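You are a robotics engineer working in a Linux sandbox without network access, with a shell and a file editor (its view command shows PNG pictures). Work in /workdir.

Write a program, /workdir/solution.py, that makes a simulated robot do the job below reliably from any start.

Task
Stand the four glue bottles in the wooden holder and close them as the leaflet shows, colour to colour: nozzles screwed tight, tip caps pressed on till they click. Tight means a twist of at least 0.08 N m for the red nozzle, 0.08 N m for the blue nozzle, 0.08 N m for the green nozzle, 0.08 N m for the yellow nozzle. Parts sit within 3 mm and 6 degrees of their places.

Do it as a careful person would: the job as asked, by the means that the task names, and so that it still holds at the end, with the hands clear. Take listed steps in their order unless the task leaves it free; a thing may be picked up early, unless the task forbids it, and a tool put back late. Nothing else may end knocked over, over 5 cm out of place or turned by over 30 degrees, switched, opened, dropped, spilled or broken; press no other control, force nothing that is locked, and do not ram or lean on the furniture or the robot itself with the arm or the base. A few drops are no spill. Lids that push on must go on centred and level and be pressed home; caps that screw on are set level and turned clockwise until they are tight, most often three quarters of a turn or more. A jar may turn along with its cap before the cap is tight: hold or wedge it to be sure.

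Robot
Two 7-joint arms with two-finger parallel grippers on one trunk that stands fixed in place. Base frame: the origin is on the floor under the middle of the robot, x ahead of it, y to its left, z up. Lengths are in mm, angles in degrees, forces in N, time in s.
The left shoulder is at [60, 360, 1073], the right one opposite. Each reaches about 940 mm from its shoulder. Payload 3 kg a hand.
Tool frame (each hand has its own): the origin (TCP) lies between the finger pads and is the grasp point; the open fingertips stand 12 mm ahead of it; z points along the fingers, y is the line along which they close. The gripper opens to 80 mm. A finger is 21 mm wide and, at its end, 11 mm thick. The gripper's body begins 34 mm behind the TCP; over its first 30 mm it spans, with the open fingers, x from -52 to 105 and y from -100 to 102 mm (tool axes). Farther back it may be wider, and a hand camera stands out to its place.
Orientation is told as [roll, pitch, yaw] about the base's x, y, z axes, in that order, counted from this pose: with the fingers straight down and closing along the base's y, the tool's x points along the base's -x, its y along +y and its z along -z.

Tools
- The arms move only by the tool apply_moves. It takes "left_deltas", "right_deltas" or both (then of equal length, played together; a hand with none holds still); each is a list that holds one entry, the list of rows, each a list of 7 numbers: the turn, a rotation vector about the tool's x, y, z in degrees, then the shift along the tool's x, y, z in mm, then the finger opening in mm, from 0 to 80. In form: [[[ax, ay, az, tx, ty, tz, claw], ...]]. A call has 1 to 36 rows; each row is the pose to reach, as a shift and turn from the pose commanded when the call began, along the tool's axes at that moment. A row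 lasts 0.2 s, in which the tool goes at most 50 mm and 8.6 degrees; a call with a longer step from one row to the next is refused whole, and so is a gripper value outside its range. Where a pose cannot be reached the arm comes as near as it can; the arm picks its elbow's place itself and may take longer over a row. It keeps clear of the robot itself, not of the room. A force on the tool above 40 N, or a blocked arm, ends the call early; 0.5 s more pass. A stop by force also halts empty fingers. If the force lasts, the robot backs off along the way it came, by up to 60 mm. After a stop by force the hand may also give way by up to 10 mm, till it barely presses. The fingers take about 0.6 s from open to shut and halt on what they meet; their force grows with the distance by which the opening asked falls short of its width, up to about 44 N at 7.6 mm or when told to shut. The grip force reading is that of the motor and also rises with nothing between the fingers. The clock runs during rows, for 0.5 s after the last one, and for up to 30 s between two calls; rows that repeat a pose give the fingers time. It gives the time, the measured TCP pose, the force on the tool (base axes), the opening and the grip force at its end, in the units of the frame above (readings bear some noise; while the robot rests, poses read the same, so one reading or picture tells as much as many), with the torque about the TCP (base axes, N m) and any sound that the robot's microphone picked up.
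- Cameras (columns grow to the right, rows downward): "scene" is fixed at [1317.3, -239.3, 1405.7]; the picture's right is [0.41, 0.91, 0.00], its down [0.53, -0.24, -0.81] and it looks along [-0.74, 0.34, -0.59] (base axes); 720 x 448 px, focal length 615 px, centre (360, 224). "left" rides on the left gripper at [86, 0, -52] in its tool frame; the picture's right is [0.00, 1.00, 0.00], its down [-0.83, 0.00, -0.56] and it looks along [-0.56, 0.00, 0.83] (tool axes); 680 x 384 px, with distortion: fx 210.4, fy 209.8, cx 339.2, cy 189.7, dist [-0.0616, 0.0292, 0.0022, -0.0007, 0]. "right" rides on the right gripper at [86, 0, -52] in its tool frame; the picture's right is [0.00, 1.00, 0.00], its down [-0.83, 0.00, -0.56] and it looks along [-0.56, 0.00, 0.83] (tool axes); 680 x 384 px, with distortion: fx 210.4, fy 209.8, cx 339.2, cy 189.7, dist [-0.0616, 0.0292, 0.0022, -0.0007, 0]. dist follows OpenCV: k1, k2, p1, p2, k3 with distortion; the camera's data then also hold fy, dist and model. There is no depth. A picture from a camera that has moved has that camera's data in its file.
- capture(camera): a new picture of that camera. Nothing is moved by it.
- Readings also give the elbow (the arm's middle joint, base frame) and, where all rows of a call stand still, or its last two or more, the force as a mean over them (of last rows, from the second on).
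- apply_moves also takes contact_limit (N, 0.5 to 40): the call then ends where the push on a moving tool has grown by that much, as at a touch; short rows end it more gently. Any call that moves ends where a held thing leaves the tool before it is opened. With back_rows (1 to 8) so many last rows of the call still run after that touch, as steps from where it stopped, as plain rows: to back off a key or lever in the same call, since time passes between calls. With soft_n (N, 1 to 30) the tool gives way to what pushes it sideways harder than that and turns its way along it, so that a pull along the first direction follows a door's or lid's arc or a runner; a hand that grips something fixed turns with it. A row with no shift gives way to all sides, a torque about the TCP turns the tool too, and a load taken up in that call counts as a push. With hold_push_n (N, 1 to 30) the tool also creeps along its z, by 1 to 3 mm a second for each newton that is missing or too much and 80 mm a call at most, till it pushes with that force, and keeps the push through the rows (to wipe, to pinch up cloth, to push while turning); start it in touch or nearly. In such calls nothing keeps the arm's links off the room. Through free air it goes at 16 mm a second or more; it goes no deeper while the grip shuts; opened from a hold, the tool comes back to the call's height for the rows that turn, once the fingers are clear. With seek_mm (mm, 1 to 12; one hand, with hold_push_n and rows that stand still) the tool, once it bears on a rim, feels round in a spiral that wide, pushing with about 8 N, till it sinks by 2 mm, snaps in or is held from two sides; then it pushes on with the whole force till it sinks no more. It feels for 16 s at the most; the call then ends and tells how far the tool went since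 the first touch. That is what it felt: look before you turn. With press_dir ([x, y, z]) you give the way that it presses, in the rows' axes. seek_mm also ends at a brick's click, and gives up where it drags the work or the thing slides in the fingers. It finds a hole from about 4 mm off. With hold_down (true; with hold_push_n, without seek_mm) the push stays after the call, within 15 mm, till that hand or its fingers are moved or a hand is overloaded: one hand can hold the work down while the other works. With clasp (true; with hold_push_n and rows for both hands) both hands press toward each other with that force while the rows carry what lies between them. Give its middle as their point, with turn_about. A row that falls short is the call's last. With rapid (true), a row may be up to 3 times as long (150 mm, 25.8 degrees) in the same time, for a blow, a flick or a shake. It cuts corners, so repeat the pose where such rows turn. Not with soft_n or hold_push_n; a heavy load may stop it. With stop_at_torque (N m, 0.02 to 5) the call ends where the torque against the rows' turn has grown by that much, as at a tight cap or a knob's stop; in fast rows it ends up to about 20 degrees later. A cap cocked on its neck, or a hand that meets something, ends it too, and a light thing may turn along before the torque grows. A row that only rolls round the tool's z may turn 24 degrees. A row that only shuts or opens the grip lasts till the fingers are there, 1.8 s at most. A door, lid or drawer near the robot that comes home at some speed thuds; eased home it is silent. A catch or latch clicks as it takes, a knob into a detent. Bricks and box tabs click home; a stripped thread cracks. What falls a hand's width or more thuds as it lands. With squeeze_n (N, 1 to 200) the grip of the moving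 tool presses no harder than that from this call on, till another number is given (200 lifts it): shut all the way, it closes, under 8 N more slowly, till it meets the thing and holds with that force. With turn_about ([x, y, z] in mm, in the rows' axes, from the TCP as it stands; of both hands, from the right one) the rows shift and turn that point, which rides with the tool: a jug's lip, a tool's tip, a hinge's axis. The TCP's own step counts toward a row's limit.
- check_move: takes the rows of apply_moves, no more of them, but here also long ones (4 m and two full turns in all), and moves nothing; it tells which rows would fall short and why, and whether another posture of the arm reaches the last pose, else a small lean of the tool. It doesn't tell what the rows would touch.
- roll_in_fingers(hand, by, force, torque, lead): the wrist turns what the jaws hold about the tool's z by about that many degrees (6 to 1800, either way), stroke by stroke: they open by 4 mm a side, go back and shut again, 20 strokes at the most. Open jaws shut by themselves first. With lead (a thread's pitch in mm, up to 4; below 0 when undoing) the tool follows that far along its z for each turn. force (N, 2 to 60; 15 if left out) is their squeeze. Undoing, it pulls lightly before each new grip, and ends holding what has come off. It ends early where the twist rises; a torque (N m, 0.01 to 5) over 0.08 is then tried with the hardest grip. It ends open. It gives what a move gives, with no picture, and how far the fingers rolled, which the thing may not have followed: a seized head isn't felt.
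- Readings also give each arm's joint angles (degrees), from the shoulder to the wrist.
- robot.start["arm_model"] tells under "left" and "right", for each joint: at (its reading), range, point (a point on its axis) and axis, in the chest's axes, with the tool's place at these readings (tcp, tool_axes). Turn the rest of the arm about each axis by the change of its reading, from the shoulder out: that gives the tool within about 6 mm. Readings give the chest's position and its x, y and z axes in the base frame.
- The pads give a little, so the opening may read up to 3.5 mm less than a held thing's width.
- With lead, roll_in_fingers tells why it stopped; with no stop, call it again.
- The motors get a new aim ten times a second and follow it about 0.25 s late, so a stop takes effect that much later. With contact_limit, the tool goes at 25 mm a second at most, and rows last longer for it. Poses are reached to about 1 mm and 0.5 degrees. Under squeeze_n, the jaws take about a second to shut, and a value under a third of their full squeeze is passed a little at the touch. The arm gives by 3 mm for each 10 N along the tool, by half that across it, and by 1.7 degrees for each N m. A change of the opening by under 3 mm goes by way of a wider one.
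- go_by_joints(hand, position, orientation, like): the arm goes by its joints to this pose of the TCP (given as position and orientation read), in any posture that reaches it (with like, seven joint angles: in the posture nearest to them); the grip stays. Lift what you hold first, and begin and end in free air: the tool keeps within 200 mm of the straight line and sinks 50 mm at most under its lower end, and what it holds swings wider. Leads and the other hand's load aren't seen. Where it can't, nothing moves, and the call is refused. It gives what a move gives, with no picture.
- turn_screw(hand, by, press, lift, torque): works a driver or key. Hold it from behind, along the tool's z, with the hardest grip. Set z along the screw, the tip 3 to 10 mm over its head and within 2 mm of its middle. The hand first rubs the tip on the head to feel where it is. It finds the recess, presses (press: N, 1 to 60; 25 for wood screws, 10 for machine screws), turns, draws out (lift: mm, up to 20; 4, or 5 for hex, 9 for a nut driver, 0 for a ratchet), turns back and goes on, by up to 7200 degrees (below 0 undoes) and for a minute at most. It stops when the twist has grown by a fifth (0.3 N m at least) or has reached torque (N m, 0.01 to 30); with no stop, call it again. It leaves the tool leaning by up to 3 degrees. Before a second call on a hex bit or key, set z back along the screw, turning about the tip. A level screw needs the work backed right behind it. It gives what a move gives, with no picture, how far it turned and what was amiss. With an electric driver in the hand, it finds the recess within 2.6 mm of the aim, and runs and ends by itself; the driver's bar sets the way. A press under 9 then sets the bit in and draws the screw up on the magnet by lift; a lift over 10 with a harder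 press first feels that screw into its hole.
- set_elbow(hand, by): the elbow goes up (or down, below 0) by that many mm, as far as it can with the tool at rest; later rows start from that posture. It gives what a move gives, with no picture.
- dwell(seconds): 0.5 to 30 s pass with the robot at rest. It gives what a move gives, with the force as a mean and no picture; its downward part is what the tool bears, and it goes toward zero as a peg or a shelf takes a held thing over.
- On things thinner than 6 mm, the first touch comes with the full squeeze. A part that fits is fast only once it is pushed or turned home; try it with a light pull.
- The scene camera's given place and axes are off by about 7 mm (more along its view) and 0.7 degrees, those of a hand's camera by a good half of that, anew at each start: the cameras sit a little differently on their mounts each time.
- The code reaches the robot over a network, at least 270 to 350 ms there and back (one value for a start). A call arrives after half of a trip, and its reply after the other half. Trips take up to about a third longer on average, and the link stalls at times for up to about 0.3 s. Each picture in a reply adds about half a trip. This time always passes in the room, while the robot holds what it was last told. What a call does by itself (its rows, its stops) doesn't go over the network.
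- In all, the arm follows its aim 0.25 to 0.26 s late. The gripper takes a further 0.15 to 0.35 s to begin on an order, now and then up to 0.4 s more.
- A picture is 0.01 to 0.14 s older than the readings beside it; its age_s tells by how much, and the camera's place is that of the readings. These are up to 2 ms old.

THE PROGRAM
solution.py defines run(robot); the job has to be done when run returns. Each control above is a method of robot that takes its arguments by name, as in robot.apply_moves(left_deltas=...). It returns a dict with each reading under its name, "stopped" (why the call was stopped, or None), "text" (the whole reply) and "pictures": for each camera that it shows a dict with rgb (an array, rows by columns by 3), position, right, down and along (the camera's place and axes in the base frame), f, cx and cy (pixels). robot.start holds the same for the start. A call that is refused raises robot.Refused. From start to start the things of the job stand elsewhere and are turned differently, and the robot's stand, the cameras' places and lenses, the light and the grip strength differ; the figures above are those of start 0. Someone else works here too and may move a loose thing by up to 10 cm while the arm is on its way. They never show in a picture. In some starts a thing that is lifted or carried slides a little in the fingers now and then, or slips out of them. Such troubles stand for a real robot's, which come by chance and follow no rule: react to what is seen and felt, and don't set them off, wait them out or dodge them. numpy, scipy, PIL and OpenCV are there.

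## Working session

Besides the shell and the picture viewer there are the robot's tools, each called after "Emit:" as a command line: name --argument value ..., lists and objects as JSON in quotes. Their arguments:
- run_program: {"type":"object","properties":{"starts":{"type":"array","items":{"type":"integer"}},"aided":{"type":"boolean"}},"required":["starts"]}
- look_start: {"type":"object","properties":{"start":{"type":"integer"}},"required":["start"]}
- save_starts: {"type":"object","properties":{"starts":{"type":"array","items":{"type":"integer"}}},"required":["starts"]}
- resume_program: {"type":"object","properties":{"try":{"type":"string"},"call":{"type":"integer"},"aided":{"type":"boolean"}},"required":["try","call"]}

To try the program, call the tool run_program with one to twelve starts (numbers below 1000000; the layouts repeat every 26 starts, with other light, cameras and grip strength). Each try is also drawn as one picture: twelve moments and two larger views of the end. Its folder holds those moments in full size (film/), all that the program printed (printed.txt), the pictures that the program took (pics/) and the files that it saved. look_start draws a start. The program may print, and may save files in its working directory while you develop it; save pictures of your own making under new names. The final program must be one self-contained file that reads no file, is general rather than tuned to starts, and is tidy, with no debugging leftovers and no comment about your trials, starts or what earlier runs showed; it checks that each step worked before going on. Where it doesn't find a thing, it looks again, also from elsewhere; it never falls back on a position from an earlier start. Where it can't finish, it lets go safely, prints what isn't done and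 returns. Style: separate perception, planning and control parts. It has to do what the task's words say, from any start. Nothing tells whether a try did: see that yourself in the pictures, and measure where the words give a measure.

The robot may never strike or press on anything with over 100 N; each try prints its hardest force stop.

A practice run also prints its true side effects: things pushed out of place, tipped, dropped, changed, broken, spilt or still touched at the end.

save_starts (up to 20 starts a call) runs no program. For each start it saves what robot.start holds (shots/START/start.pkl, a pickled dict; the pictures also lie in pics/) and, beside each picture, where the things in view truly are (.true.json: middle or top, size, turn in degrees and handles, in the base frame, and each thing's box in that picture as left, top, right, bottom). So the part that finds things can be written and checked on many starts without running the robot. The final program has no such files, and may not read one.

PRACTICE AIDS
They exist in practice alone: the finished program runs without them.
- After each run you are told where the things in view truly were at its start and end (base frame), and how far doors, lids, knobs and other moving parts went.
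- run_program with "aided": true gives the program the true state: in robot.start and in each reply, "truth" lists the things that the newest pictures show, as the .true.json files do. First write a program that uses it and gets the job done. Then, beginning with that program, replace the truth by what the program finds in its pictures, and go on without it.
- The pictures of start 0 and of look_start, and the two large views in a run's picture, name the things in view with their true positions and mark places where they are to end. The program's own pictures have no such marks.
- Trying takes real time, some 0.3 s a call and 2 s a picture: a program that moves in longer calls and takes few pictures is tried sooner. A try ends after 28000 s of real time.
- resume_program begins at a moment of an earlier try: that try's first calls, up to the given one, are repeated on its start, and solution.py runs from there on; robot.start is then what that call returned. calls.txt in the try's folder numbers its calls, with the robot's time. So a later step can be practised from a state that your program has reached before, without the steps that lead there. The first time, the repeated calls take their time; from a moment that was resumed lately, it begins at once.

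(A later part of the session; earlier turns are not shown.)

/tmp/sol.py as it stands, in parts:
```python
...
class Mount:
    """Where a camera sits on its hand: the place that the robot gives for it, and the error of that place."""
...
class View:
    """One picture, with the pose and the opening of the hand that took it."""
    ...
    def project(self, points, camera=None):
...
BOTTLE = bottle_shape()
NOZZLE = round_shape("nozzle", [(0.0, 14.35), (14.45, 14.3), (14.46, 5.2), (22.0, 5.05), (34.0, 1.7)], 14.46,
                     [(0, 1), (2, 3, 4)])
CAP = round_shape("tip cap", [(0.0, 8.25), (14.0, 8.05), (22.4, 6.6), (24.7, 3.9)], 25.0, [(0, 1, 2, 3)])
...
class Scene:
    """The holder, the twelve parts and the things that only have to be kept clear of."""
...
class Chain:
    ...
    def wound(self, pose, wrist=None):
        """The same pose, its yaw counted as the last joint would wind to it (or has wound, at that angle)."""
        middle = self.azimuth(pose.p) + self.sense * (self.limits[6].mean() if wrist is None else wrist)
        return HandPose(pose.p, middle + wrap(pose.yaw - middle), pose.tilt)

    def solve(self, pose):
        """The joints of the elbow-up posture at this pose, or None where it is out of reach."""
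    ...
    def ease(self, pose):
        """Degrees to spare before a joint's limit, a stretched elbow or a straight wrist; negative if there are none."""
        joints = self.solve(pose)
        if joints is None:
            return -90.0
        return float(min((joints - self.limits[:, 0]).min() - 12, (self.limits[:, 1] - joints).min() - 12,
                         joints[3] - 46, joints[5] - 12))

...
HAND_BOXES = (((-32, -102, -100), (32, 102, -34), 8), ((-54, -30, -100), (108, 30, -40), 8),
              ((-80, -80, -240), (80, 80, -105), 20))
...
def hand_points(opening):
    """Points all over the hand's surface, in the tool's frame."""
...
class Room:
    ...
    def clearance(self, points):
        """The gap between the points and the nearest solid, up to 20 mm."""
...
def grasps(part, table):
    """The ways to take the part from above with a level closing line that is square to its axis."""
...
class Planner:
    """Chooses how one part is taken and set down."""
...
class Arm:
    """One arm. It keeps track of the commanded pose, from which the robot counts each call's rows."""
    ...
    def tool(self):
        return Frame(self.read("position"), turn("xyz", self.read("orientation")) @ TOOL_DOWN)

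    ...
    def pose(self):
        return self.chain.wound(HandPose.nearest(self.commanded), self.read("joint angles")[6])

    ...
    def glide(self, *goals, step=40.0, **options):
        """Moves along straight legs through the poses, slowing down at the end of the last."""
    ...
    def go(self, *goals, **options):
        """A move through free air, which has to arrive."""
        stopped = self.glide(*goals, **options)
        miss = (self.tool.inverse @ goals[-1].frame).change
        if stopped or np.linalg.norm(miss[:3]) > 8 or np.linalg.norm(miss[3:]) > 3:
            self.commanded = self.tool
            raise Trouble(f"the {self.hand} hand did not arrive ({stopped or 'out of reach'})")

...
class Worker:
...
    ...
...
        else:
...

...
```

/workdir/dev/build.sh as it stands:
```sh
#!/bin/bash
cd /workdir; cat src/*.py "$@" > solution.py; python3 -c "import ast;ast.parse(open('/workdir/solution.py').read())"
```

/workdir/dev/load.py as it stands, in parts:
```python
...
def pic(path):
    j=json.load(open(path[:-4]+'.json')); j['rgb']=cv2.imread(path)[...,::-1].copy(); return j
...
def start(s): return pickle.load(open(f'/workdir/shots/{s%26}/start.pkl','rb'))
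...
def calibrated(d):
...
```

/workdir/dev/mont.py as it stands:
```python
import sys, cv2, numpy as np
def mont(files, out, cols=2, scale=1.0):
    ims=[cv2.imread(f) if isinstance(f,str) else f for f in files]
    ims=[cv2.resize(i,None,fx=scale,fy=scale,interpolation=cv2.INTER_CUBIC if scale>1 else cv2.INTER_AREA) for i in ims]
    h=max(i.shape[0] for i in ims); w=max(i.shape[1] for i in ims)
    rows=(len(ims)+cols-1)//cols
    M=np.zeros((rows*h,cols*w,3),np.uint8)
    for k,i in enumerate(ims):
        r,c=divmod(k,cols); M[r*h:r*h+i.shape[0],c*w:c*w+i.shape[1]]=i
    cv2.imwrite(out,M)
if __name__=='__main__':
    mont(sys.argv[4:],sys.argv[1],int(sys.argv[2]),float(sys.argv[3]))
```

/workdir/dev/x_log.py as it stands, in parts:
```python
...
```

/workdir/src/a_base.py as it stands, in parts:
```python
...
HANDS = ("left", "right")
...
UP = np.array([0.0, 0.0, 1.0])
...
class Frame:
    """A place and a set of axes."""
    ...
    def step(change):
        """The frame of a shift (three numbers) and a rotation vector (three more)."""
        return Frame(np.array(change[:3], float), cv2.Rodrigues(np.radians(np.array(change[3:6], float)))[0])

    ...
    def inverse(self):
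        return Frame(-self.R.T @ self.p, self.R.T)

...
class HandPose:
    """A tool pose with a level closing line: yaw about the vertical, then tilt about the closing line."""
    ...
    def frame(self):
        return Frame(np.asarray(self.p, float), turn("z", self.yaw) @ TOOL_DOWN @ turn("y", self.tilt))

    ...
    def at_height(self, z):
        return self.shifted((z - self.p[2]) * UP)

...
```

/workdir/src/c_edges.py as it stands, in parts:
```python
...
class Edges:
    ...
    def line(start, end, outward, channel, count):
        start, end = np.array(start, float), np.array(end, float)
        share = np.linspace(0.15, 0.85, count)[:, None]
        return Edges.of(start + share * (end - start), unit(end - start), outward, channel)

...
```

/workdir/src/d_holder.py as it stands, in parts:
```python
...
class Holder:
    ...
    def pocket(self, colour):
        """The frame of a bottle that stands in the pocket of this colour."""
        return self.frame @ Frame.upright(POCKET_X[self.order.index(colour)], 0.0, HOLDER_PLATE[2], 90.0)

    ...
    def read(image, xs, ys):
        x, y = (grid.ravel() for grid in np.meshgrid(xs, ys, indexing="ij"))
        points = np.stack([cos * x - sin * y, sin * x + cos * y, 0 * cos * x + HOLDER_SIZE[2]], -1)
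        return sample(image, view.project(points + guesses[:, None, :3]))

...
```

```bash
    """Both arms at work in the scene. One works at a time, while the other rests out of its way."""

    def __init__(self, robot):
        self.arms = [Arm(robot, hand) for hand in HANDS]
        self.scene = self.load = None
        self.last_seen = {}

    # ---- getting about

    def take_turn(self, arm):
        if arm is not self.arms[0]:
            self.park(self.arms[0])
            self.arms.reverse()

    def park(self, arm):
        if self.scene:
            self.travel(arm, arm.chain.rest)
        else:
            arm.go(arm.pose.at_height(max(arm.pose.p[2], arm.chain.shoulder[2])), arm.chain.rest)

    def travel(self, arm, goal):
        load = [self.load.held(solid.corners) for solid in self.load.part.shape.solids] if self.load else []
        arm.go(*route(self.scene, arm.chain, arm.pose, goal, load))

    # ---- looking

    def survey(self):
        """Finds the holder, the cameras' mounts and everything on the table."""
        views = [arm.first_view for arm in self.arms]
        holder = self.first_sight(views)
        self.park(self.arms[1])
        for arm in list(self.arms):
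            self.take_turn(arm)
            for pose in survey_poses(arm.chain, holder):
                arm.go(pose)
                views.append(arm.look())
        self.scene = Scene(calibrate(views), views)

    def first_sight(self, views):
        """A rough pose of the holder, from the pictures at hand or else from new ones high over the table."""
        spotted = list(filter(None, map(spot_holder, views)))
        for arm, ahead, yaw in itertools.product(list(self.arms), (450.0, 620.0), (0.0, -90.0)):
            if spotted:
                break
            self.park(self.arms[1])
            self.take_turn(arm)
            arm.go(HandPose(arm.chain.shoulder * (1, 0.2, 1) + (ahead, 0.0, 40.0), arm.chain.sense * yaw))
            spotted = list(filter(None, [spot_holder(arm.look())]))
        if not spotted:
            raise Trouble("the holder is nowhere to be seen")
        return max(spotted, key=lambda found: found[1].agreement)[0]

    def look_round(self, point, count):
        """Pictures of a place from several sides."""
        arm = min(self.arms, key=lambda arm: np.linalg.norm(arm.chain.shoulder - point) + 60 * (arm is not self.arms[0]))
        self.take_turn(arm)
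        views = []
        for pose in itertools.islice(viewing_poses(self.scene, arm.chain, point), count):
            self.travel(arm, pose)
            views.append(arm.look())
        return views

    def seek(self, part):
        """Finds a part whose place is not known: where it was last, then all round the holder."""
        holder = self.scene.holder.frame
        places = [self.last_seen[part]] if part in self.last_seen else []
        places += [holder((x, y, 0.0)) for x, y in ((0, 0), (-130, -110), (130, -110), (130, 130), (-130, 130))]
        for place in places:
            if self.scene.find(part, self.look_round(place, 3), place, 280.0, fallen=True):
                return
        raise Trouble(f"the {part} is nowhere to be seen")

    def lose(self, part, place):
        part.frame, part.placed, part.done = None, False, False
        self.last_seen[part] = place * (1, 1, 0) + self.scene.table * UP

    # ---- taking and setting down

    def take(self, part):
        """Picks the part up. Tells whether the grasp will do for its seat, or only to put it down better."""
        hovering = None
        for _ in range(6):
            if part.frame is None:
                self.seek(part)
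            planner = Planner(self.scene, part)
            direct = planner.carrying(self.arms, [self.scene.seat(part, SET)])
            choice = direct or planner.carrying(self.arms, planner.free_seats())
            if not choice:
                raise Trouble(f"there is no way to grasp the {part}")
            arm, grasp = choice
            hover = grasp.pose.shifted(LOOK_HEIGHT * UP)
            if hovering is arm and np.linalg.norm((arm.commanded.inverse @ hover.frame).change) < 12:
                self.grip(arm, part, grasp)
                return bool(direct)
            self.take_turn(arm)
            if abs(arm.claw - grasp.opening) > 0.5:
                arm.claw = grasp.opening
            self.travel(arm, hover)
            view, hovering = arm.look(), arm
            self.scene.follow_moved(view)
            if not self.scene.confirm(part, view):
                hovering = None
                if not self.scene.find(part, [view], part.frame.p, 130.0):
                    self.lose(part, part.frame.p)
        raise Trouble(f"the {part} does not stay where it was seen")

    def grip(self, arm, part, grasp):
        """From just above the part: down round it, shut the fingers, and lift."""
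        arm.settle(grasp.pose.shifted((LOOK_HEIGHT - 8) * UP), 1.2)
        if arm.lower(grasp.pose.p[2], 3.0, TOUCH) and arm.tool.p[2] > grasp.pose.p[2] + 2.5:
            self.lose(part, part.frame.p)
            raise Trouble(f"the fingers met something over the {part}")
        held = arm.tool.inverse @ part.frame
        arm.jaws(0.0, squeeze_n=SQUEEZE[part.shape])
        across = held((0.0, 0.0, GRIP_HEIGHT[part.shape]))[1]
        self.load = Load(arm, part, held.shifted((0.0, -across, 0.0)), grasp)
        self.lose(part, part.frame.p)
        if not self.load.gripped:
            raise Trouble(f"the fingers did not close on the {part}")
        arm.rise(20.0, step=8.0)

    def offer(self, seats, rim):
        """Carries the load to just over one of the seats, rim mm higher, and measures how it sits in the hand."""
        load, arm = self.load, self.load.arm
        for _ in range(3):
            planner = Planner(self.scene, load.part)
            cost, seat, yaw = planner.placing(arm.chain, load.held, load.grasp.opening, seats, arm.pose)
            if cost == np.inf:
                raise Trouble(f"the {load.part} cannot be set down as it is held")
            hover = holding(load.held, seat, yaw).shifted((rim + 16.0) * UP)
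            if np.linalg.norm((arm.commanded.inverse @ hover.frame).change) < 25:
                arm.go(hover, step=8.0)
            else:
                self.travel(arm, hover)
            view = arm.look()
            held = self.scene.in_hand(load.part, load.held, view) if load.gripped else None
            if held is None:
                raise Trouble(f"the {load.part} is not properly between the fingers")
            slid, load.held = (load.held.inverse @ held).change, held
            if np.linalg.norm(slid[3:5]) < 5 and np.linalg.norm(slid[:3]) < 8:
                return view, seat, yaw
        raise Trouble(f"the {load.part} keeps moving in the fingers")

    def set_on(self):
        """Sets the load on its seat and keeps hold of it."""
        load, arm, part, scene = self.load, self.load.arm, self.load.part, self.scene
        depth = RIM[part.shape] - SET[part.shape]
        for nudge in NUDGES:
            view, _, yaw = self.offer([scene.seat(part, SET)], depth)
            seat = scene.measure_seat(part, view)
            if seat is None:
                raise Trouble(f"the seat of the {part} is not as expected")
            yaw = yaw if part.shape is not BOTTLE else min(placing_yaws(BOTTLE, load.held, seat), key=lambda other: abs(wrap(other - yaw)))
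            pose = holding(load.held, seat.shifted(1.2 * np.array([*nudge, 0.0])), yaw)
            arm.settle(pose.shifted((depth + 4.0) * UP), 0.5)
            stopped = arm.lower(pose.p[2] - 4.0, 1.5, TOUCH)
            if not load.gripped:
                raise Trouble(f"the {part} left the fingers")
            if stopped and load.foot[2] - seat.p[2] < min(depth / 2, 3.5):
                part.frame, part.placed = seat, True
                return
            arm.rise(max(pose.p[2] + depth + 16.0 - arm.tool.p[2], 2.0), step=6.0)
        raise Trouble(f"the {part} does not go onto its seat")

    def put_down(self):
        """Stands the load on a free place on the table."""
        load, arm = self.load, self.load.arm
        _, seat, yaw = self.offer(Planner(self.scene, load.part).free_seats(), 0.0)
        pose = holding(load.held, seat, yaw)
        arm.go(pose.shifted(6.0 * UP), step=8.0)
        arm.lower(pose.p[2] - 4.0, 1.5, TOUCH)
        load.part.frame = seat
        self.let_go()
        arm.rise(LOOK_HEIGHT)

    def let_go(self):
        load, self.load = self.load, None
        load.arm.jaws(load.grasp.opening)

    # ---- closing

    def screw_tight(self, nozzle):
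        """Turns a nozzle that sits on its neck until the twist says that it is tight."""
        opening = round(NOZZLE.size[0] + GRIP_GAP)
        choice = Planner(self.scene, nozzle).from_above(self.arms, nozzle.frame((0.0, 0.0, GRIP_HEIGHT[NOZZLE])), opening)
        if not choice:
            raise Trouble(f"no hand reaches the {nozzle} from straight above")
        arm, pose = choice
        self.take_turn(arm)
        arm.claw = opening
        self.travel(arm, pose.shifted(LOOK_HEIGHT * UP))
        if not self.scene.measure_stack(nozzle, arm.look()):
            self.lose(nozzle, nozzle.frame.p)
            raise Trouble(f"the {nozzle} is not on its bottle")
        pose = HandPose(nozzle.frame((0.0, 0.0, GRIP_HEIGHT[NOZZLE])), pose.yaw)
        arm.settle(pose.shifted(20.0 * UP), 0.6)
        if arm.lower(pose.p[2], 3.0, TOUCH):
            raise Trouble(f"the fingers met something beside the {nozzle}")
        _, stop = arm.roll(1100.0, force=20.0, torque=TIGHT, lead=THREAD_LEAD)
        arm.jaws(opening)
        arm.rise(LOOK_HEIGHT)
        if not (self.scene.measure_stack(nozzle, arm.look()) and self.scene.proud(nozzle) < 2.0 and "torque" in stop):
            raise Trouble(f"the {nozzle} did not come tight")

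    def press_held(self):
        """Presses the cap that the fingers hold on its nozzle until it clicks."""
        arm = self.load.arm
        for force in (14.0, 20.0):
            if "snap" not in arm.sounds:
                arm.lower(arm.tool.p[2] - 12.0, 1.0, force)
        return "snap" in arm.sounds

    def press_from_above(self, cap):
        """Presses a cap that sits on its nozzle with the shut fingertips until it clicks."""
        choice = Planner(self.scene, cap).from_above(self.arms, cap.frame((0.0, 0.0, CAP.size[2] + 12.0)), 0.0)
        if not choice:
            raise Trouble(f"no hand reaches the {cap} from straight above")
        arm, pose = choice
        self.take_turn(arm)
        self.travel(arm, pose.shifted(25.0 * UP))
        if not self.scene.measure_stack(cap, arm.look()):
            self.lose(cap, cap.frame.p)
            raise Trouble(f"the {cap} is not on its nozzle")
        arm.jaws(0.0, squeeze_n=15.0)
        pose = HandPose(cap.frame((0.0, 0.0, CAP.size[2] + 12.0)), pose.yaw)
        arm.settle(pose.shifted(5.0 * UP), 0.8)
        arm.sounds = ""
        arm.lower(pose.p[2] - 14.0, 1.0, 22.0)
        arm.rise(LOOK_HEIGHT)
        arm.jaws(40.0)
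        if not (self.scene.measure_stack(cap, arm.look()) and self.scene.proud(cap) < 2.0):
            raise Trouble(f"the {cap} did not go home")

    # ---- whole steps

    def assemble(self, part):
        """Brings one part from wherever it is to its finished state."""
        clicked = False
        while not part.placed:
            if not self.take(part):
                self.put_down()
                raise Trouble(f"the {part} had to be put down for a better grasp")
            arm = self.load.arm
            arm.sounds = ""
            self.set_on()
            clicked = part.shape is CAP and self.press_held()
            self.let_go()
            arm.rise(LOOK_HEIGHT, step=10.0)
            if part.shape is not NOZZLE and not self.scene.measure_stack(part, arm.look()):
                self.lose(part, part.frame.p)
                raise Trouble(f"the {part} did not stay on its seat")
        if part.shape is NOZZLE:
            self.screw_tight(part)
        if part.shape is CAP and not clicked:
            self.press_from_above(part)
        part.done = True

    def recover(self):
        """After a trouble: frees the hand without dropping what it holds, and lifts it clear."""
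        arm, load = self.arms[0], self.load
        if load and load.gripped:
            try:
                arm.rise(20.0, step=8.0)
                self.put_down()
            except Trouble:
                if self.load and load.gripped:
                    self.lay_down()
        if self.load:
            if not load.part.placed:
                self.lose(load.part, arm.tool.p)
            self.let_go()
        arm.glide(arm.pose.shifted(LOOK_HEIGHT * UP), step=10.0)

    def lay_down(self):
        """Lowers the load, however it is held, until it touches the table."""
        arm, seats = self.load.arm, Planner(self.scene, self.load.part).free_seats()
        if seats:
            above = HandPose(seats[0].p + (self.load.part.shape.size[2] + 20.0) * UP, arm.pose.yaw)
            self.travel(arm, arm.chain.nearest_easy(above) or above)
        arm.lower(self.scene.table + 12.0, 2.0, TOUCH)
EOF
cat > src/z_job.py <<'EOF'


# ======================================================================================================================
# The job
# ======================================================================================================================

ROUNDS = 5


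def work_through(worker):
    """The leaflet's steps in their order: all bottles, then all nozzles, then all tip caps."""
    scene = worker.scene
    for shape in SHAPES:
        for _, colour in itertools.product(range(ROUNDS), scene.holder.order):
            part = scene.parts[shape, colour]
            base = scene.base(part)
            if not part.done and (base is None or base.done):
                try:
                    worker.assemble(part)
                except Trouble as trouble:
                    print(f"Setback: {trouble}.")
                    worker.recover()


def run(robot):
    worker = Worker(robot)
    try:
        worker.survey()
        work_through(worker)
    except (Trouble, robot.Refused) as trouble:
        print(f"Stopped: {trouble}.")
    try:
        worker.park(worker.arms[0])
    except (Trouble, robot.Refused) as trouble:
        print(f"Could not draw back: {trouble}.")
    left = [str(part) for part in worker.scene.parts.values() if not part.done] if worker.scene else ["everything"]
    print(f"Not done: {', '.join(left)}." if left else "All four bottles stand closed in the holder.")
EOF
python3 - <<'EOF'
s=open('/workdir/src/g_room.py').read()
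s=s.replace('''    def follow_moved''','''    def measure_seat(self, part, view):
        """Where the part is to be set, measured afresh in the view; None if what it goes on does not show there."""
        base = self.base(part)
        if base is None:
            fit = fit_model(self.holder, self.holder.frame, [view], (0.7, 0.7, 0, 0, 0, 0.2), self.solids()[2:], (2.5, 1.5))
            return Holder(fit.frame, self.holder.order).pocket(part.colour) if fit.agreement > 0.3 else None
        return self.seat(part, SET) if self.measure_stack(base, view) else None

    def measure_stack(self, part, view):
        """Measures a part on its seat together with those under it. Tells whether it is there."""
        base = self.base(part)
        if base:
            if not self.measure_stack(base, view) and base.shape is BOTTLE and not base.done:
                return False
            part.frame = self.seat(part, HOME).shifted(self.proud(part) * UP)
        fit = self.refit(part, part.frame, [view], 0.5 if base else 1.2, 3.0 if base else 0.0)
        if fit.agreement > 0.4:
            part.frame = fit.frame
        return fit.agreement > 0.4

    def proud(self, part):
        """How far the part stands over its home."""
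        return float(part.frame.p[2] - self.seat(part, HOME).p[2])

    def follow_moved''')
open('/workdir/src/g_room.py','w').write(s)
s=open('/workdir/src/d_holder.py').read()
s=s.replace("    return holder, traces\n","    return holder\n").replace("""    if not spotted:
        return None
    holder = max(spotted""","""    if not spotted:
        raise Trouble("the holder does not show from close by")
    holder = max(spotted""")
open('/workdir/src/d_holder.py','w').write(s)
s=open('/workdir/src/i_plan.py').read()
s=s.replace("        self.own = [piece for piece in (scene.base(part), part) if piece]\n","")
s=s.replace("min(solid.distance(local).min() for","min(solid.distance(local).min(initial=9.0) for")
s+='''

def viewing_poses(scene, chain, point):
    """Hand poses, clear of everything, from which a place on the table is seen from different sides."""
    boards = Room(scene.boards, scene.table)
    for wrist, height in ((0, 210), (-170, 190), (-85, 230), (80, 200), (-40, 280), (-130, 280)):
        yaw = chain.azimuth(point) + chain.sense * wrist
        pose = chain.nearest_easy(HandPose(point * (1, 1, 0) + (scene.table + height) * UP, yaw, 10.0))
        if pose and boards.clearance(pose.frame(hand_points(80.0))) > 15:
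            yield pose
'''
open('/workdir/src/i_plan.py','w').write(s)
s=open('/workdir/dev/load.py').read()
s=s.replace("holder,tr=calibrate(V)","holder=calibrate(V)")
open('/workdir/dev/load.py','w').write(s)
EOF
cat > dev/x_log.py <<'EOF'


import pickle as _pk, time as _tm, traceback as _tb, json as _js
np.set_printoptions(precision=1, suppress=True, linewidth=200)
_LOG = []
_ST = {"w": None, "n": 0, "pics": []}
def _f(x):
    if isinstance(x, Frame): return f"F{x.p}y{x.yaw:.0f}l{x.lean:.1f}"
    if isinstance(x, HandPose): return f"H{x.p}y{x.yaw:.0f}t{x.tilt:.1f}"
    if isinstance(x, Fit): return f"fit {_f(x.frame)} a{x.agreement:.2f} n{sum(t.sought for t in x.traces)}"
    if isinstance(x, Grasp): return f"G{_f(x.pose)}w{x.width:.0f}"
    if isinstance(x, Arm): return x.hand
    if isinstance(x, View): return "view"
    if isinstance(x, float): return f"{x:.1f}"
    if isinstance(x, (tuple, list)): return "(" + ",".join(map(_f, x[:4])) + ")"
    return str(x)
def _log(*a):
    with open("log.txt", "a") as f: f.write(f"#{_ST['n']} " + " ".join(map(str, a)) + "\n")
def _wrap(cls, name, post=None, pre=False):
    fn = getattr(cls, name)
    def w(self, *a, **k):
        if pre: _log(">", name, *map(_f, a))
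        t = _tm.process_time()
        r = fn(self, *a, **k)
        if not pre: _log("  ", name, *[_f(x) for x in a if not isinstance(x, (View, list))], "->", _f(r), post(self) if post else "", f"[{_tm.process_time()-t:.1f}s]" if _tm.process_time()-t > 1 else "")
        return r
    setattr(cls, name, w)
_arm = lambda s: f"| {s.tool.p} F{s.read('force')} op{s.opening} gf{s.read('grip_force')} q{s.read('joint angles').round()} {s.reply.get('heard') or ''} {(s.reply['stopped'] or '')[:150]}"
for _n in ("lower", "jaws", "roll", "settle"): _wrap(Arm, _n, _arm)
for _n in ("assemble", "seek", "recover", "put_down", "lay_down", "screw_tight", "press_from_above", "set_on", "grip"): _wrap(Worker, _n, pre=True)
for _n in ("refit", "find", "in_hand", "measure_seat"): _wrap(Scene, _n)
_wrap(Planner, "carrying")
_look = Arm.look
def _look2(self):
    v = _look(self)
    w = _ST["w"]
    _ST["pics"].append(dict(n=_ST["n"], hand=self.hand, tool=(v.tool.p, v.tool.R), opening=v.opening, error=self.mount.error.change, given=(self.mount.given.p, self.mount.given.R),
        holder=(w.scene.holder.frame.p, w.scene.holder.frame.yaw, w.scene.holder.order) if w.scene else None,
        parts={str(p): (p.frame.p, p.frame.R, p.placed) for p in w.scene.parts.values() if p.frame} if w.scene else None,
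        load=(str(w.load.part), w.load.held.p, w.load.held.R) if w.load else None, truth=_ST.get("truth")))
    _pk.dump(_ST["pics"], open("looks.pkl", "wb"))
    _log("   look", self.hand, v.tool.p)
    return v
Arm.look = _look2
_init = Worker.__init__
def _init2(self, robot):
    _init(self, robot); _ST["w"] = self
Worker.__init__ = _init2
class _Spy:
    def __init__(s, r): s._r = r; s.start = r.start; s.Refused = r.Refused
    def __getattr__(s, n):
        fn = getattr(s._r, n)
        def w(**k):
            _ST["n"] += 1
            r = fn(**k)
            if n == "capture": _ST["truth"] = r.get("truth")
            elif r.get("stopped") and "contact_limit" not in k or r.get("heard"): _log("   !!", n, "t", r["time_s"], r.get("heard"), r["stopped"])
            return r
        return w
_run = run
_print = print
def print(*a):
    _log("PRINT", *a); _print(*a)
def run(robot):
    try: _run(_Spy(robot))
    except Exception:
        _log(_tb.format_exc()); _print(_tb.format_exc()[-600:])
EOF
cat > dev/p10.py <<'EOF'
from load import *
class FakeRobot:
    def __init__(s,n): s.start=start(n)
for d,s in (('011_start0',0),('011_start4',4),('011_start6',6)):
    V,M,H=calibrated(d); t=time.time(); S=Scene(H,V); T={str(p):p for p in parts_of(truth(s))}
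    print('scene',time.time()-t,len(S.boards),[H.frame.inverse(h.corners)[:,:].min(0).round() for h in S.heaps],[round(float(np.linalg.norm(p.frame.p-T[str(p)].frame.p)),1) if p.frame else None for p in S.parts.values()])
    arms=[Arm(FakeRobot(s),h) for h in HANDS]
    for p in S.parts.values():
        t=time.time(); pl=Planner(S,p); seat=S.seat(p,SET); c=pl.carrying(arms,[seat])
        if c:
            a,g=c; held=g.pose.frame.inverse@p.frame; r=pl.placing(a.chain,held,g.opening,[seat],a.chain.wound(g.pose))
            print(f'{str(p):15s}',a.hand,g.pose.yaw,g.pose.tilt,g.width,'gap %.1f ease %.0f'%(pl.room.clearance(g.pose.frame(hand_points(g.opening))),a.chain.ease(g.pose)),'place %.2f %.0f'%(r[0],r[2]),len(pl.free_seats()),'%.1fs'%(time.time()-t))
        else: print(p,'none')
        p.frame=S.seat(p,HOME); p.placed=True
EOF
cd dev && python3 p10.py
```

```text
scene 19.9215726852417 1 [array([238., 150.,   0.]), array([218., -76.,   0.]), array([221.,  24.,   0.]), array([ 241., -176.,    0.]), array([ -55., -140.,    0.])] [0.6, 0.7, 0.9, 0.8, 0.9, 0.6, 0.6, 1.2, 0.8, 1.1, 0.5, 0.5]
red bottle      right 198.15864061318408 20 29.6 gap 20.0 ease 4 place 0.62 90 1 0.4s
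blue bottle     left -19.064098899070686 0 29.6 gap 20.0 ease 28 place 1.22 -90 3 0.3s
green bottle    left 2.9150909363759467 0 29.6 gap 20.0 ease 11 place 1.27 -90 5 0.3s
yellow bottle   left -48.47819844672463 0 29.6 gap 20.0 ease 13 place 1.21 -90 6 0.5s
red nozzle      left 75 0 28.7 gap 12.2 ease 25 place 0.23 30 6 0.3s
blue nozzle     left -90 10 28.7 gap 11.6 ease 24 place 0.32 -90 6 1.0s
green nozzle    left 45 -10 28.7 gap 4.4 ease 15 place 0.37 30 6 2.3s
yellow nozzle   left -60 0 28.7 gap 16.5 ease 15 place 0.17 -60 6 1.1s
red tip cap none
blue tip cap none
green tip cap   right -30 -10 16.5 gap 13.6 ease 10 place 1.76 -30 6 5.0s
yellow tip cap  left 45 0 16.5 gap 20.0 ease 20 place 1.25 30 6 5.8s
scene 19.686766862869263 2 [array([ 210., -174.,    0.])] [0.8, 0.7, 1.2, 0.7, 1.0, 0.9, 1.2, 0.8, 0.7, 1.4, 0.8, 1.0]
red bottle      left -30.519730842380483 0 29.6 gap 20.0 ease 33 place 0.15 45 4 0.1s
blue bottle     left -40.61183223443703 0 29.6 gap 12.0 ease 32 place 1.30 45 6 0.5s
green bottle none
yellow bottle   right 42.28935593136492 0 29.6 gap 20.0 ease 17 place 1.15 45 6 0.6s
red nozzle none
blue nozzle     right 15 0 28.7 gap 14.5 ease 16 place 0.17 15 6 1.8s
green nozzle none
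yellow nozzle   right 0 0 28.7 gap 20.0 ease 20 place 0.23 -15 6 1.2s
red tip cap none
blue tip cap    left -15 0 16.5 gap 20.0 ease 22 place 1.23 -15 6 9.9s
green tip cap   left -60 -20 16.5 gap 10.9 ease 20 place 2.06 -45 6 4.2s
yellow tip cap none
scene 17.95746684074402 1 [array([ 175., -182.,    0.]), array([220., -43.,   0.]), array([234.,  92.,   0.]), array([-17., 118.,   0.])] [0.3, 0.6, 0.4, 0.4, 0.6, 0.7, 0.5, 1.0, 0.6, 0.5, 0.2, 0.4]
red bottle      right -28.095179056734352 10 29.6 gap 11.0 ease 21 place 0.44 90 2 0.3s
blue bottle     right -264.75342940015537 0 29.6 gap 20.0 ease 36 place 1.12 90 3 0.2s
green bottle    left -15.660871878727676 0 29.6 gap 12.0 ease 21 place 1.69 -90 5 0.4s
yellow bottle   left 6.277968168340379 0 29.6 gap 20.0 ease 11 place 1.43 -90 6 0.5s
red nozzle      right 240 0 28.7 gap 7.8 ease 18 place 0.21 210 6 1.7s
blue nozzle     left -45 10 28.7 gap 16.5 ease 27 place 0.40 -30 6 2.5s
green nozzle    right 105 0 28.7 gap 12.7 ease 20 place 0.15 90 6 0.5s
yellow nozzle   left 45 0 28.7 gap 19.7 ease 26 place 0.18 30 6 0.6s
red tip cap     right 90 0 16.5 gap 18.0 ease 7 place 1.19 90 6 5.2s
blue tip cap    right 120 30 16.5 gap 3.3 ease 8 place 2.20 120 6 2.5s
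green tip cap   right 90 10 16.5 gap 15.1 ease 31 place 1.76 90 6 5.3s
yellow tip cap  right 240 0 16.5 gap 5.2 ease 15 place 1.25 210 6 4.7s
```

```bash
cd /workdir/dev && cat > p11.py <<'EOF'
from load import *
class FakeRobot:
    def __init__(s,n): s.start=start(n)
d,s='011_start4',4
V,M,H=calibrated(d); S=Scene(H,V)
for b in S.boards: print(H.frame.inverse(b.corners[:8:2]).round().tolist())
for h in S.heaps: c=H.frame.inverse(h.corners); print(c.min(0),c.max(0))
arms=[Arm(FakeRobot(s),h) for h in HANDS]
for k in ((BOTTLE,'green'),(NOZZLE,'red'),(CAP,'red'),(CAP,'yellow')):
    p=S.parts[k]; pl=Planner(S,p); print(p,p.frame.p,H.frame.inverse(p.frame.p),p.frame.yaw,[np.linalg.norm((p.frame.p-a.chain.shoulder)[:2]) for a in arms])
    L=[(max(a.chain.ease(g.pose) for a in arms),pl.room.clearance(g.pose.frame(hand_points(g.opening))),g.pose.yaw,g.pose.tilt) for g in grasps(p,S.table)]
    print(np.array(sorted(L)[::-1][:6]).round().tolist())
print([[a.chain.ease(a.chain.wound(HandPose(H.pocket(c).p+78*UP,y))) for a in arms for y in (45,-135)] for c in H.order])
EOF
python3 p11.py
```

```text
[[-297.0, 248.0, 2.0], [-300.0, 490.0, 402.0], [323.0, 257.0, 2.0], [320.0, 499.0, 402.0]]
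[[235.0, 277.0, 1.0], [234.0, 505.0, 401.0], [739.0, 280.0, 1.0], [737.0, 508.0, 401.0]]
[ 209.94 -173.69    0.  ] [321.9   81.38  20.  ]
green bottle [ 908.5  -121.93  739.38] [163.55  96.54   0.  ] 74.81578032887327 [np.float64(975.6740454966427), np.float64(881.1940931643354)]
[[2.0, 20.0, 165.0, 50.0], [-2.0, 20.0, 165.0, 40.0], [-90.0, 20.0, 255.0, 50.0], [-90.0, 20.0, 255.0, 40.0], [-90.0, 20.0, 255.0, 30.0], [-90.0, 20.0, 255.0, 20.0]]
red nozzle [863.52  51.58 739.38] [  8.95 187.27   0.  ] -2.050529072897973 [np.float64(860.545947918273), np.float64(902.7495940131541)]
[[6.0, -12.0, 180.0, 40.0], [4.0, 1.0, 165.0, 30.0], [3.0, -14.0, 180.0, 50.0], [2.0, -14.0, 195.0, 50.0], [-0.0, -3.0, 180.0, 30.0], [-1.0, -13.0, 195.0, 40.0]]
red tip cap [775.01   2.65 739.38] [-18.93  90.05   0.  ] 8.99163966797636 [np.float64(799.2003036679305), np.float64(801.672721134691)]
[[22.0, -15.0, 105.0, 40.0], [22.0, -18.0, 105.0, 50.0], [22.0, -19.0, 255.0, 40.0], [21.0, -19.0, 255.0, 50.0], [21.0, -19.0, 165.0, 50.0], [21.0, -18.0, 60.0, -20.0]]
yellow tip cap [ 840.89 -225.79  739.38] [189.31 -24.67   0.  ] 1.978493175528655 [np.float64(976.047047202524), np.float64(792.2607484564412)]
[[23.0, -7.0, 240.0, 40.0], [23.0, -9.0, 240.0, 50.0], [22.0, -13.0, 135.0, 40.0], [22.0, -18.0, -30.0, -20.0], [22.0, -7.0, 150.0, 20.0], [22.0, -17.0, 135.0, 50.0]]
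[[30.458026500146744, 33.70117266280079, 32.743262813037695, 2.6533642946839677], [21.09429084966402, 21.091105213573172, 35.43380525679787, -2.3433791298384676], [-90.0, -90.0, 32.04607743345005, -7.053417170503025], [-90.0, -90.0, 20.372339774133167, -11.443037618081178]]
```

```bash
cd /workdir && cat > dev/x_hand.py <<'EOF'


def run(robot):
    import pickle
    np.set_printoptions(precision=1,suppress=True,linewidth=200)
    w=Worker(robot); L,R=w.arms; w.park(R); out=[]
    for p,yaw,tilt in (((700,0,890),0,0),((700,0,890),90,0),((700,0,890),-90,0),((700,0,890),-180,0),((850,0,900),-200,40),((900,0,920),-200,50)):
        pose=L.chain.wound(HandPose(np.array(p,float),yaw,tilt))
        L.go(L.pose.at_height(960),pose.at_height(960),pose); robot.capture(camera='scene')
        out.append((L.tool.p,L.tool.R,L.read('joint angles')))
        print(L.read('joint angles'),L.chain.solve(pose))
    pickle.dump(out,open('o.pkl','wb'))
    for d in range(0,70,10):
        pose=L.chain.wound(HandPose(np.array((900+d,0,920.)),-200,40))
        L.glide(pose); j=L.chain.solve(pose)
        print(d,L.tool.p-pose.p,L.read('orientation'),L.read('joint angles'),j,L.reply['stopped'])
EOF
dev/build.sh dev/x_hand.py
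```

```text
(no output)
```

Emit:
run_program --starts '[0]'

```text
start 0: the program ran to its end; ended at 41 s after 21 calls; force stops 0; side effects: none; picture: runs/012_start0/film.png
truly, at the start (base frame, mm): red-labelled glue bottle middle [848.0, -36.0, 793.0], turned -161.0 degrees; blue-labelled glue bottle middle [694.0, 163.0, 793.0], turned -19.0 degrees; green-labelled glue bottle middle [818.0, 171.0, 793.0], turned -178.0 degrees; yellow-labelled glue bottle middle [544.0, 186.0, 793.0], turned -48.0 degrees; red nozzle middle [790.0, 268.0, 757.0], turned 127.0 degrees; red tip cap middle [607.0, -49.0, 752.0], turned 136.0 degrees; blue nozzle middle [507.0, -16.0, 757.0], turned 128.0 degrees; blue tip cap middle [877.0, 101.0, 752.0], turned 20.0 degrees; green nozzle middle [653.0, -45.0, 757.0], turned 170.0 degrees; green tip cap middle [473.0, 55.0, 752.0], turned -75.0 degrees; yellow nozzle middle [676.0, -94.0, 757.0], turned -76.0 degrees; yellow tip cap middle [535.0, -73.0, 752.0], turned -58.0 degrees; glue bottle leaflet middle [752.0, 416.0, 873.0], turned -2.0 degrees
truly, at the end (base frame, mm): red-labelled glue bottle middle [848.0, -36.0, 793.0], turned -161.0 degrees; blue-labelled glue bottle middle [694.0, 163.0, 793.0], turned -19.0 degrees; green-labelled glue bottle middle [818.0, 171.0, 793.0], turned -178.0 degrees; yellow-labelled glue bottle middle [544.0, 186.0, 793.0], turned -48.0 degrees; red nozzle middle [790.0, 268.0, 757.0], turned 127.0 degrees; red tip cap middle [607.0, -49.0, 752.0], turned 136.0 degrees; blue nozzle middle [507.0, -16.0, 757.0], turned 128.0 degrees; blue tip cap middle [877.0, 101.0, 752.0], turned 20.0 degrees; green nozzle middle [653.0, -45.0, 757.0], turned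 170.0 degrees; green tip cap middle [473.0, 55.0, 752.0], turned -75.0 degrees; yellow nozzle middle [676.0, -94.0, 757.0], turned -76.0 degrees; yellow tip cap middle [535.0, -73.0, 752.0], turned -58.0 degrees; white pouch bundle middle [935.0, -55.0, 748.0], turned 3.0 degrees; yellow pouch bundle middle [935.0, 80.0, 748.0], turned -4.0 degrees; pink pouch bundle middle [935.0, 215.0, 748.0], turned 2.0 degrees; glue bottle leaflet middle [752.0, 416.0, 873.0], turned -2.0 degrees
[22.1 44.9  9.8 79.  -8.3 56.8 33.6] [29.3 44.6  0.  79.   0.  56.5 29.4]
[ 33.   44.7  -4.8  79.2   4.3  56.3 117.3] [ 29.3  44.6   0.   78.9   0.   56.5 119.4]
[ 12.   47.5  23.9  78.1 -20.6  58.7 -50. ] [ 29.3  44.6   0.   79.    0.   56.5 -60.6]
[   3.6   51.4   36.5   77.4  -31.9   61.4 -135.1] [  29.3   44.6    0.    78.9    0.    56.5 -150.6]
[   6.4   63.    26.5   64.3  -53.9   21.5 -144.2] [  24.    58.3    0.    68.7  -11.2   13.3 -166. ]
[  10.1   74.    25.7   45.   -52.9   17.6 -149.1] [  22.6   69.6    0.    50.1  -11.    10.5 -167.5]
0 [-0.5 -0.4 -0.5] [  0.1  39.9 160.2] [  11.7   77.4   32.2   35.4  -45.3   33.8 -161.4] [  23.3   72.7    0.    39.2   -4.5   28.3 -173.5] None
10 [-6.9 -0.2  0. ] [  0.1  40.  160.2] [  15.2   82.    30.9   25.4  -40.5   36.8 -166.2] None None
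20 [-16.8   0.3  -0.4] [  0.1  39.9 160.2] [  15.3   81.9   30.4   25.5  -40.1   36.8 -166.3] None None
30 [-26.7   0.3  -0.4] [  0.1  39.9 160.2] [  15.3   81.9   30.4   25.5  -40.    36.8 -166.3] None None
40 [-36.7   0.3  -0.3] [  0.1  39.9 160.2] [  15.3   81.9   30.4   25.5  -40.    36.8 -166.3] None None
50 [-46.6   0.5  -0.2] [  0.   39.9 160.2] [  15.3   81.8   30.3   25.6  -39.9   36.8 -166.3] None None
60 [-56.6   0.4  -0.1] [  0.   39.9 160.2] [  15.3   81.8   30.2   25.6  -39.8   36.8 -166.3] None None
```

```bash
cd /workdir/dev && cat > p12.py <<'EOF'
from load import *
O=pickle.load(open('/workdir/runs/012_start0/o.pkl','rb')); fs=sorted(glob.glob('/workdir/runs/012_start0/pics/*scene.png'))[1:]
I=Frame.step(np.zeros(6)); ims=[]
class FakeRobot:
    def __init__(s,n): s.start=start(n)
ch=Arm(FakeRobot(0),'left').chain
print(ch.tool.inverse(ch.points),ch.axes@ch.tool.R,ch.zero,ch.limits.tolist())
for f,(p,R,q) in zip(fs,O):
    P=pic(f); v=View(P,Mount(P,I),I,0); T=Frame(p,R); c=v.project(T((0,0,-120.))); s=1.7
    A=np.array([[s,0,260-s*c[0]],[0,s,260-s*c[1]]]); im=cv2.warpAffine(v.rgb[...,::-1].copy(),A,(520,520),flags=cv2.INTER_CUBIC)
    for lo,hi,_ in HAND_BOXES:
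        C=np.array(list(itertools.product(*zip(lo,hi))),float)
        for a,b in itertools.combinations(C,2):
            if (a!=b).sum()==1: cv2.line(im,*[tuple((v.project(T(x))*s+A[:,2]).astype(int).tolist()) for x in (a,b)],(0,255,0),1)
    for e,col in (((120,0,-125),(0,0,255)),((0,120,-125),(255,0,0))): cv2.line(im,*[tuple((v.project(T(x))*s+A[:,2]).astype(int).tolist()) for x in ((0,0,-125),e)],col,1)
    ims.append(im)
mont(ims,'/tmp/m.png',3)
EOF
python3 p12.py
```

```text
[[ 453.2    76.7   -43.05]
 [ 453.2    76.7   -43.05]
 [ 519.84   82.6  -351.85]
 [ 440.34   69.2  -369.26]
 [  87.02   13.4  -206.99]
 [  87.02   13.4  -206.99]
 [   0.01    0.   -100.  ]] [[-0.    0.    1.  ]
 [-0.09  1.   -0.  ]
 [-0.21 -0.02  0.98]
 [-0.16  0.99 -0.02]
 [ 0.79  0.12 -0.6 ]
 [-0.15  0.99  0.  ]
 [ 0.    0.   -1.  ]] [  5.07 -12.21   4.43 138.72   1.17  53.47   8.71] [[-164.0, 164.0], [-99.0, 99.0], [-164.0, 164.0], [6.0, 174.0], [-164.0, 164.0], [-33.0, 179.0], [-209.0, 119.0]]
```

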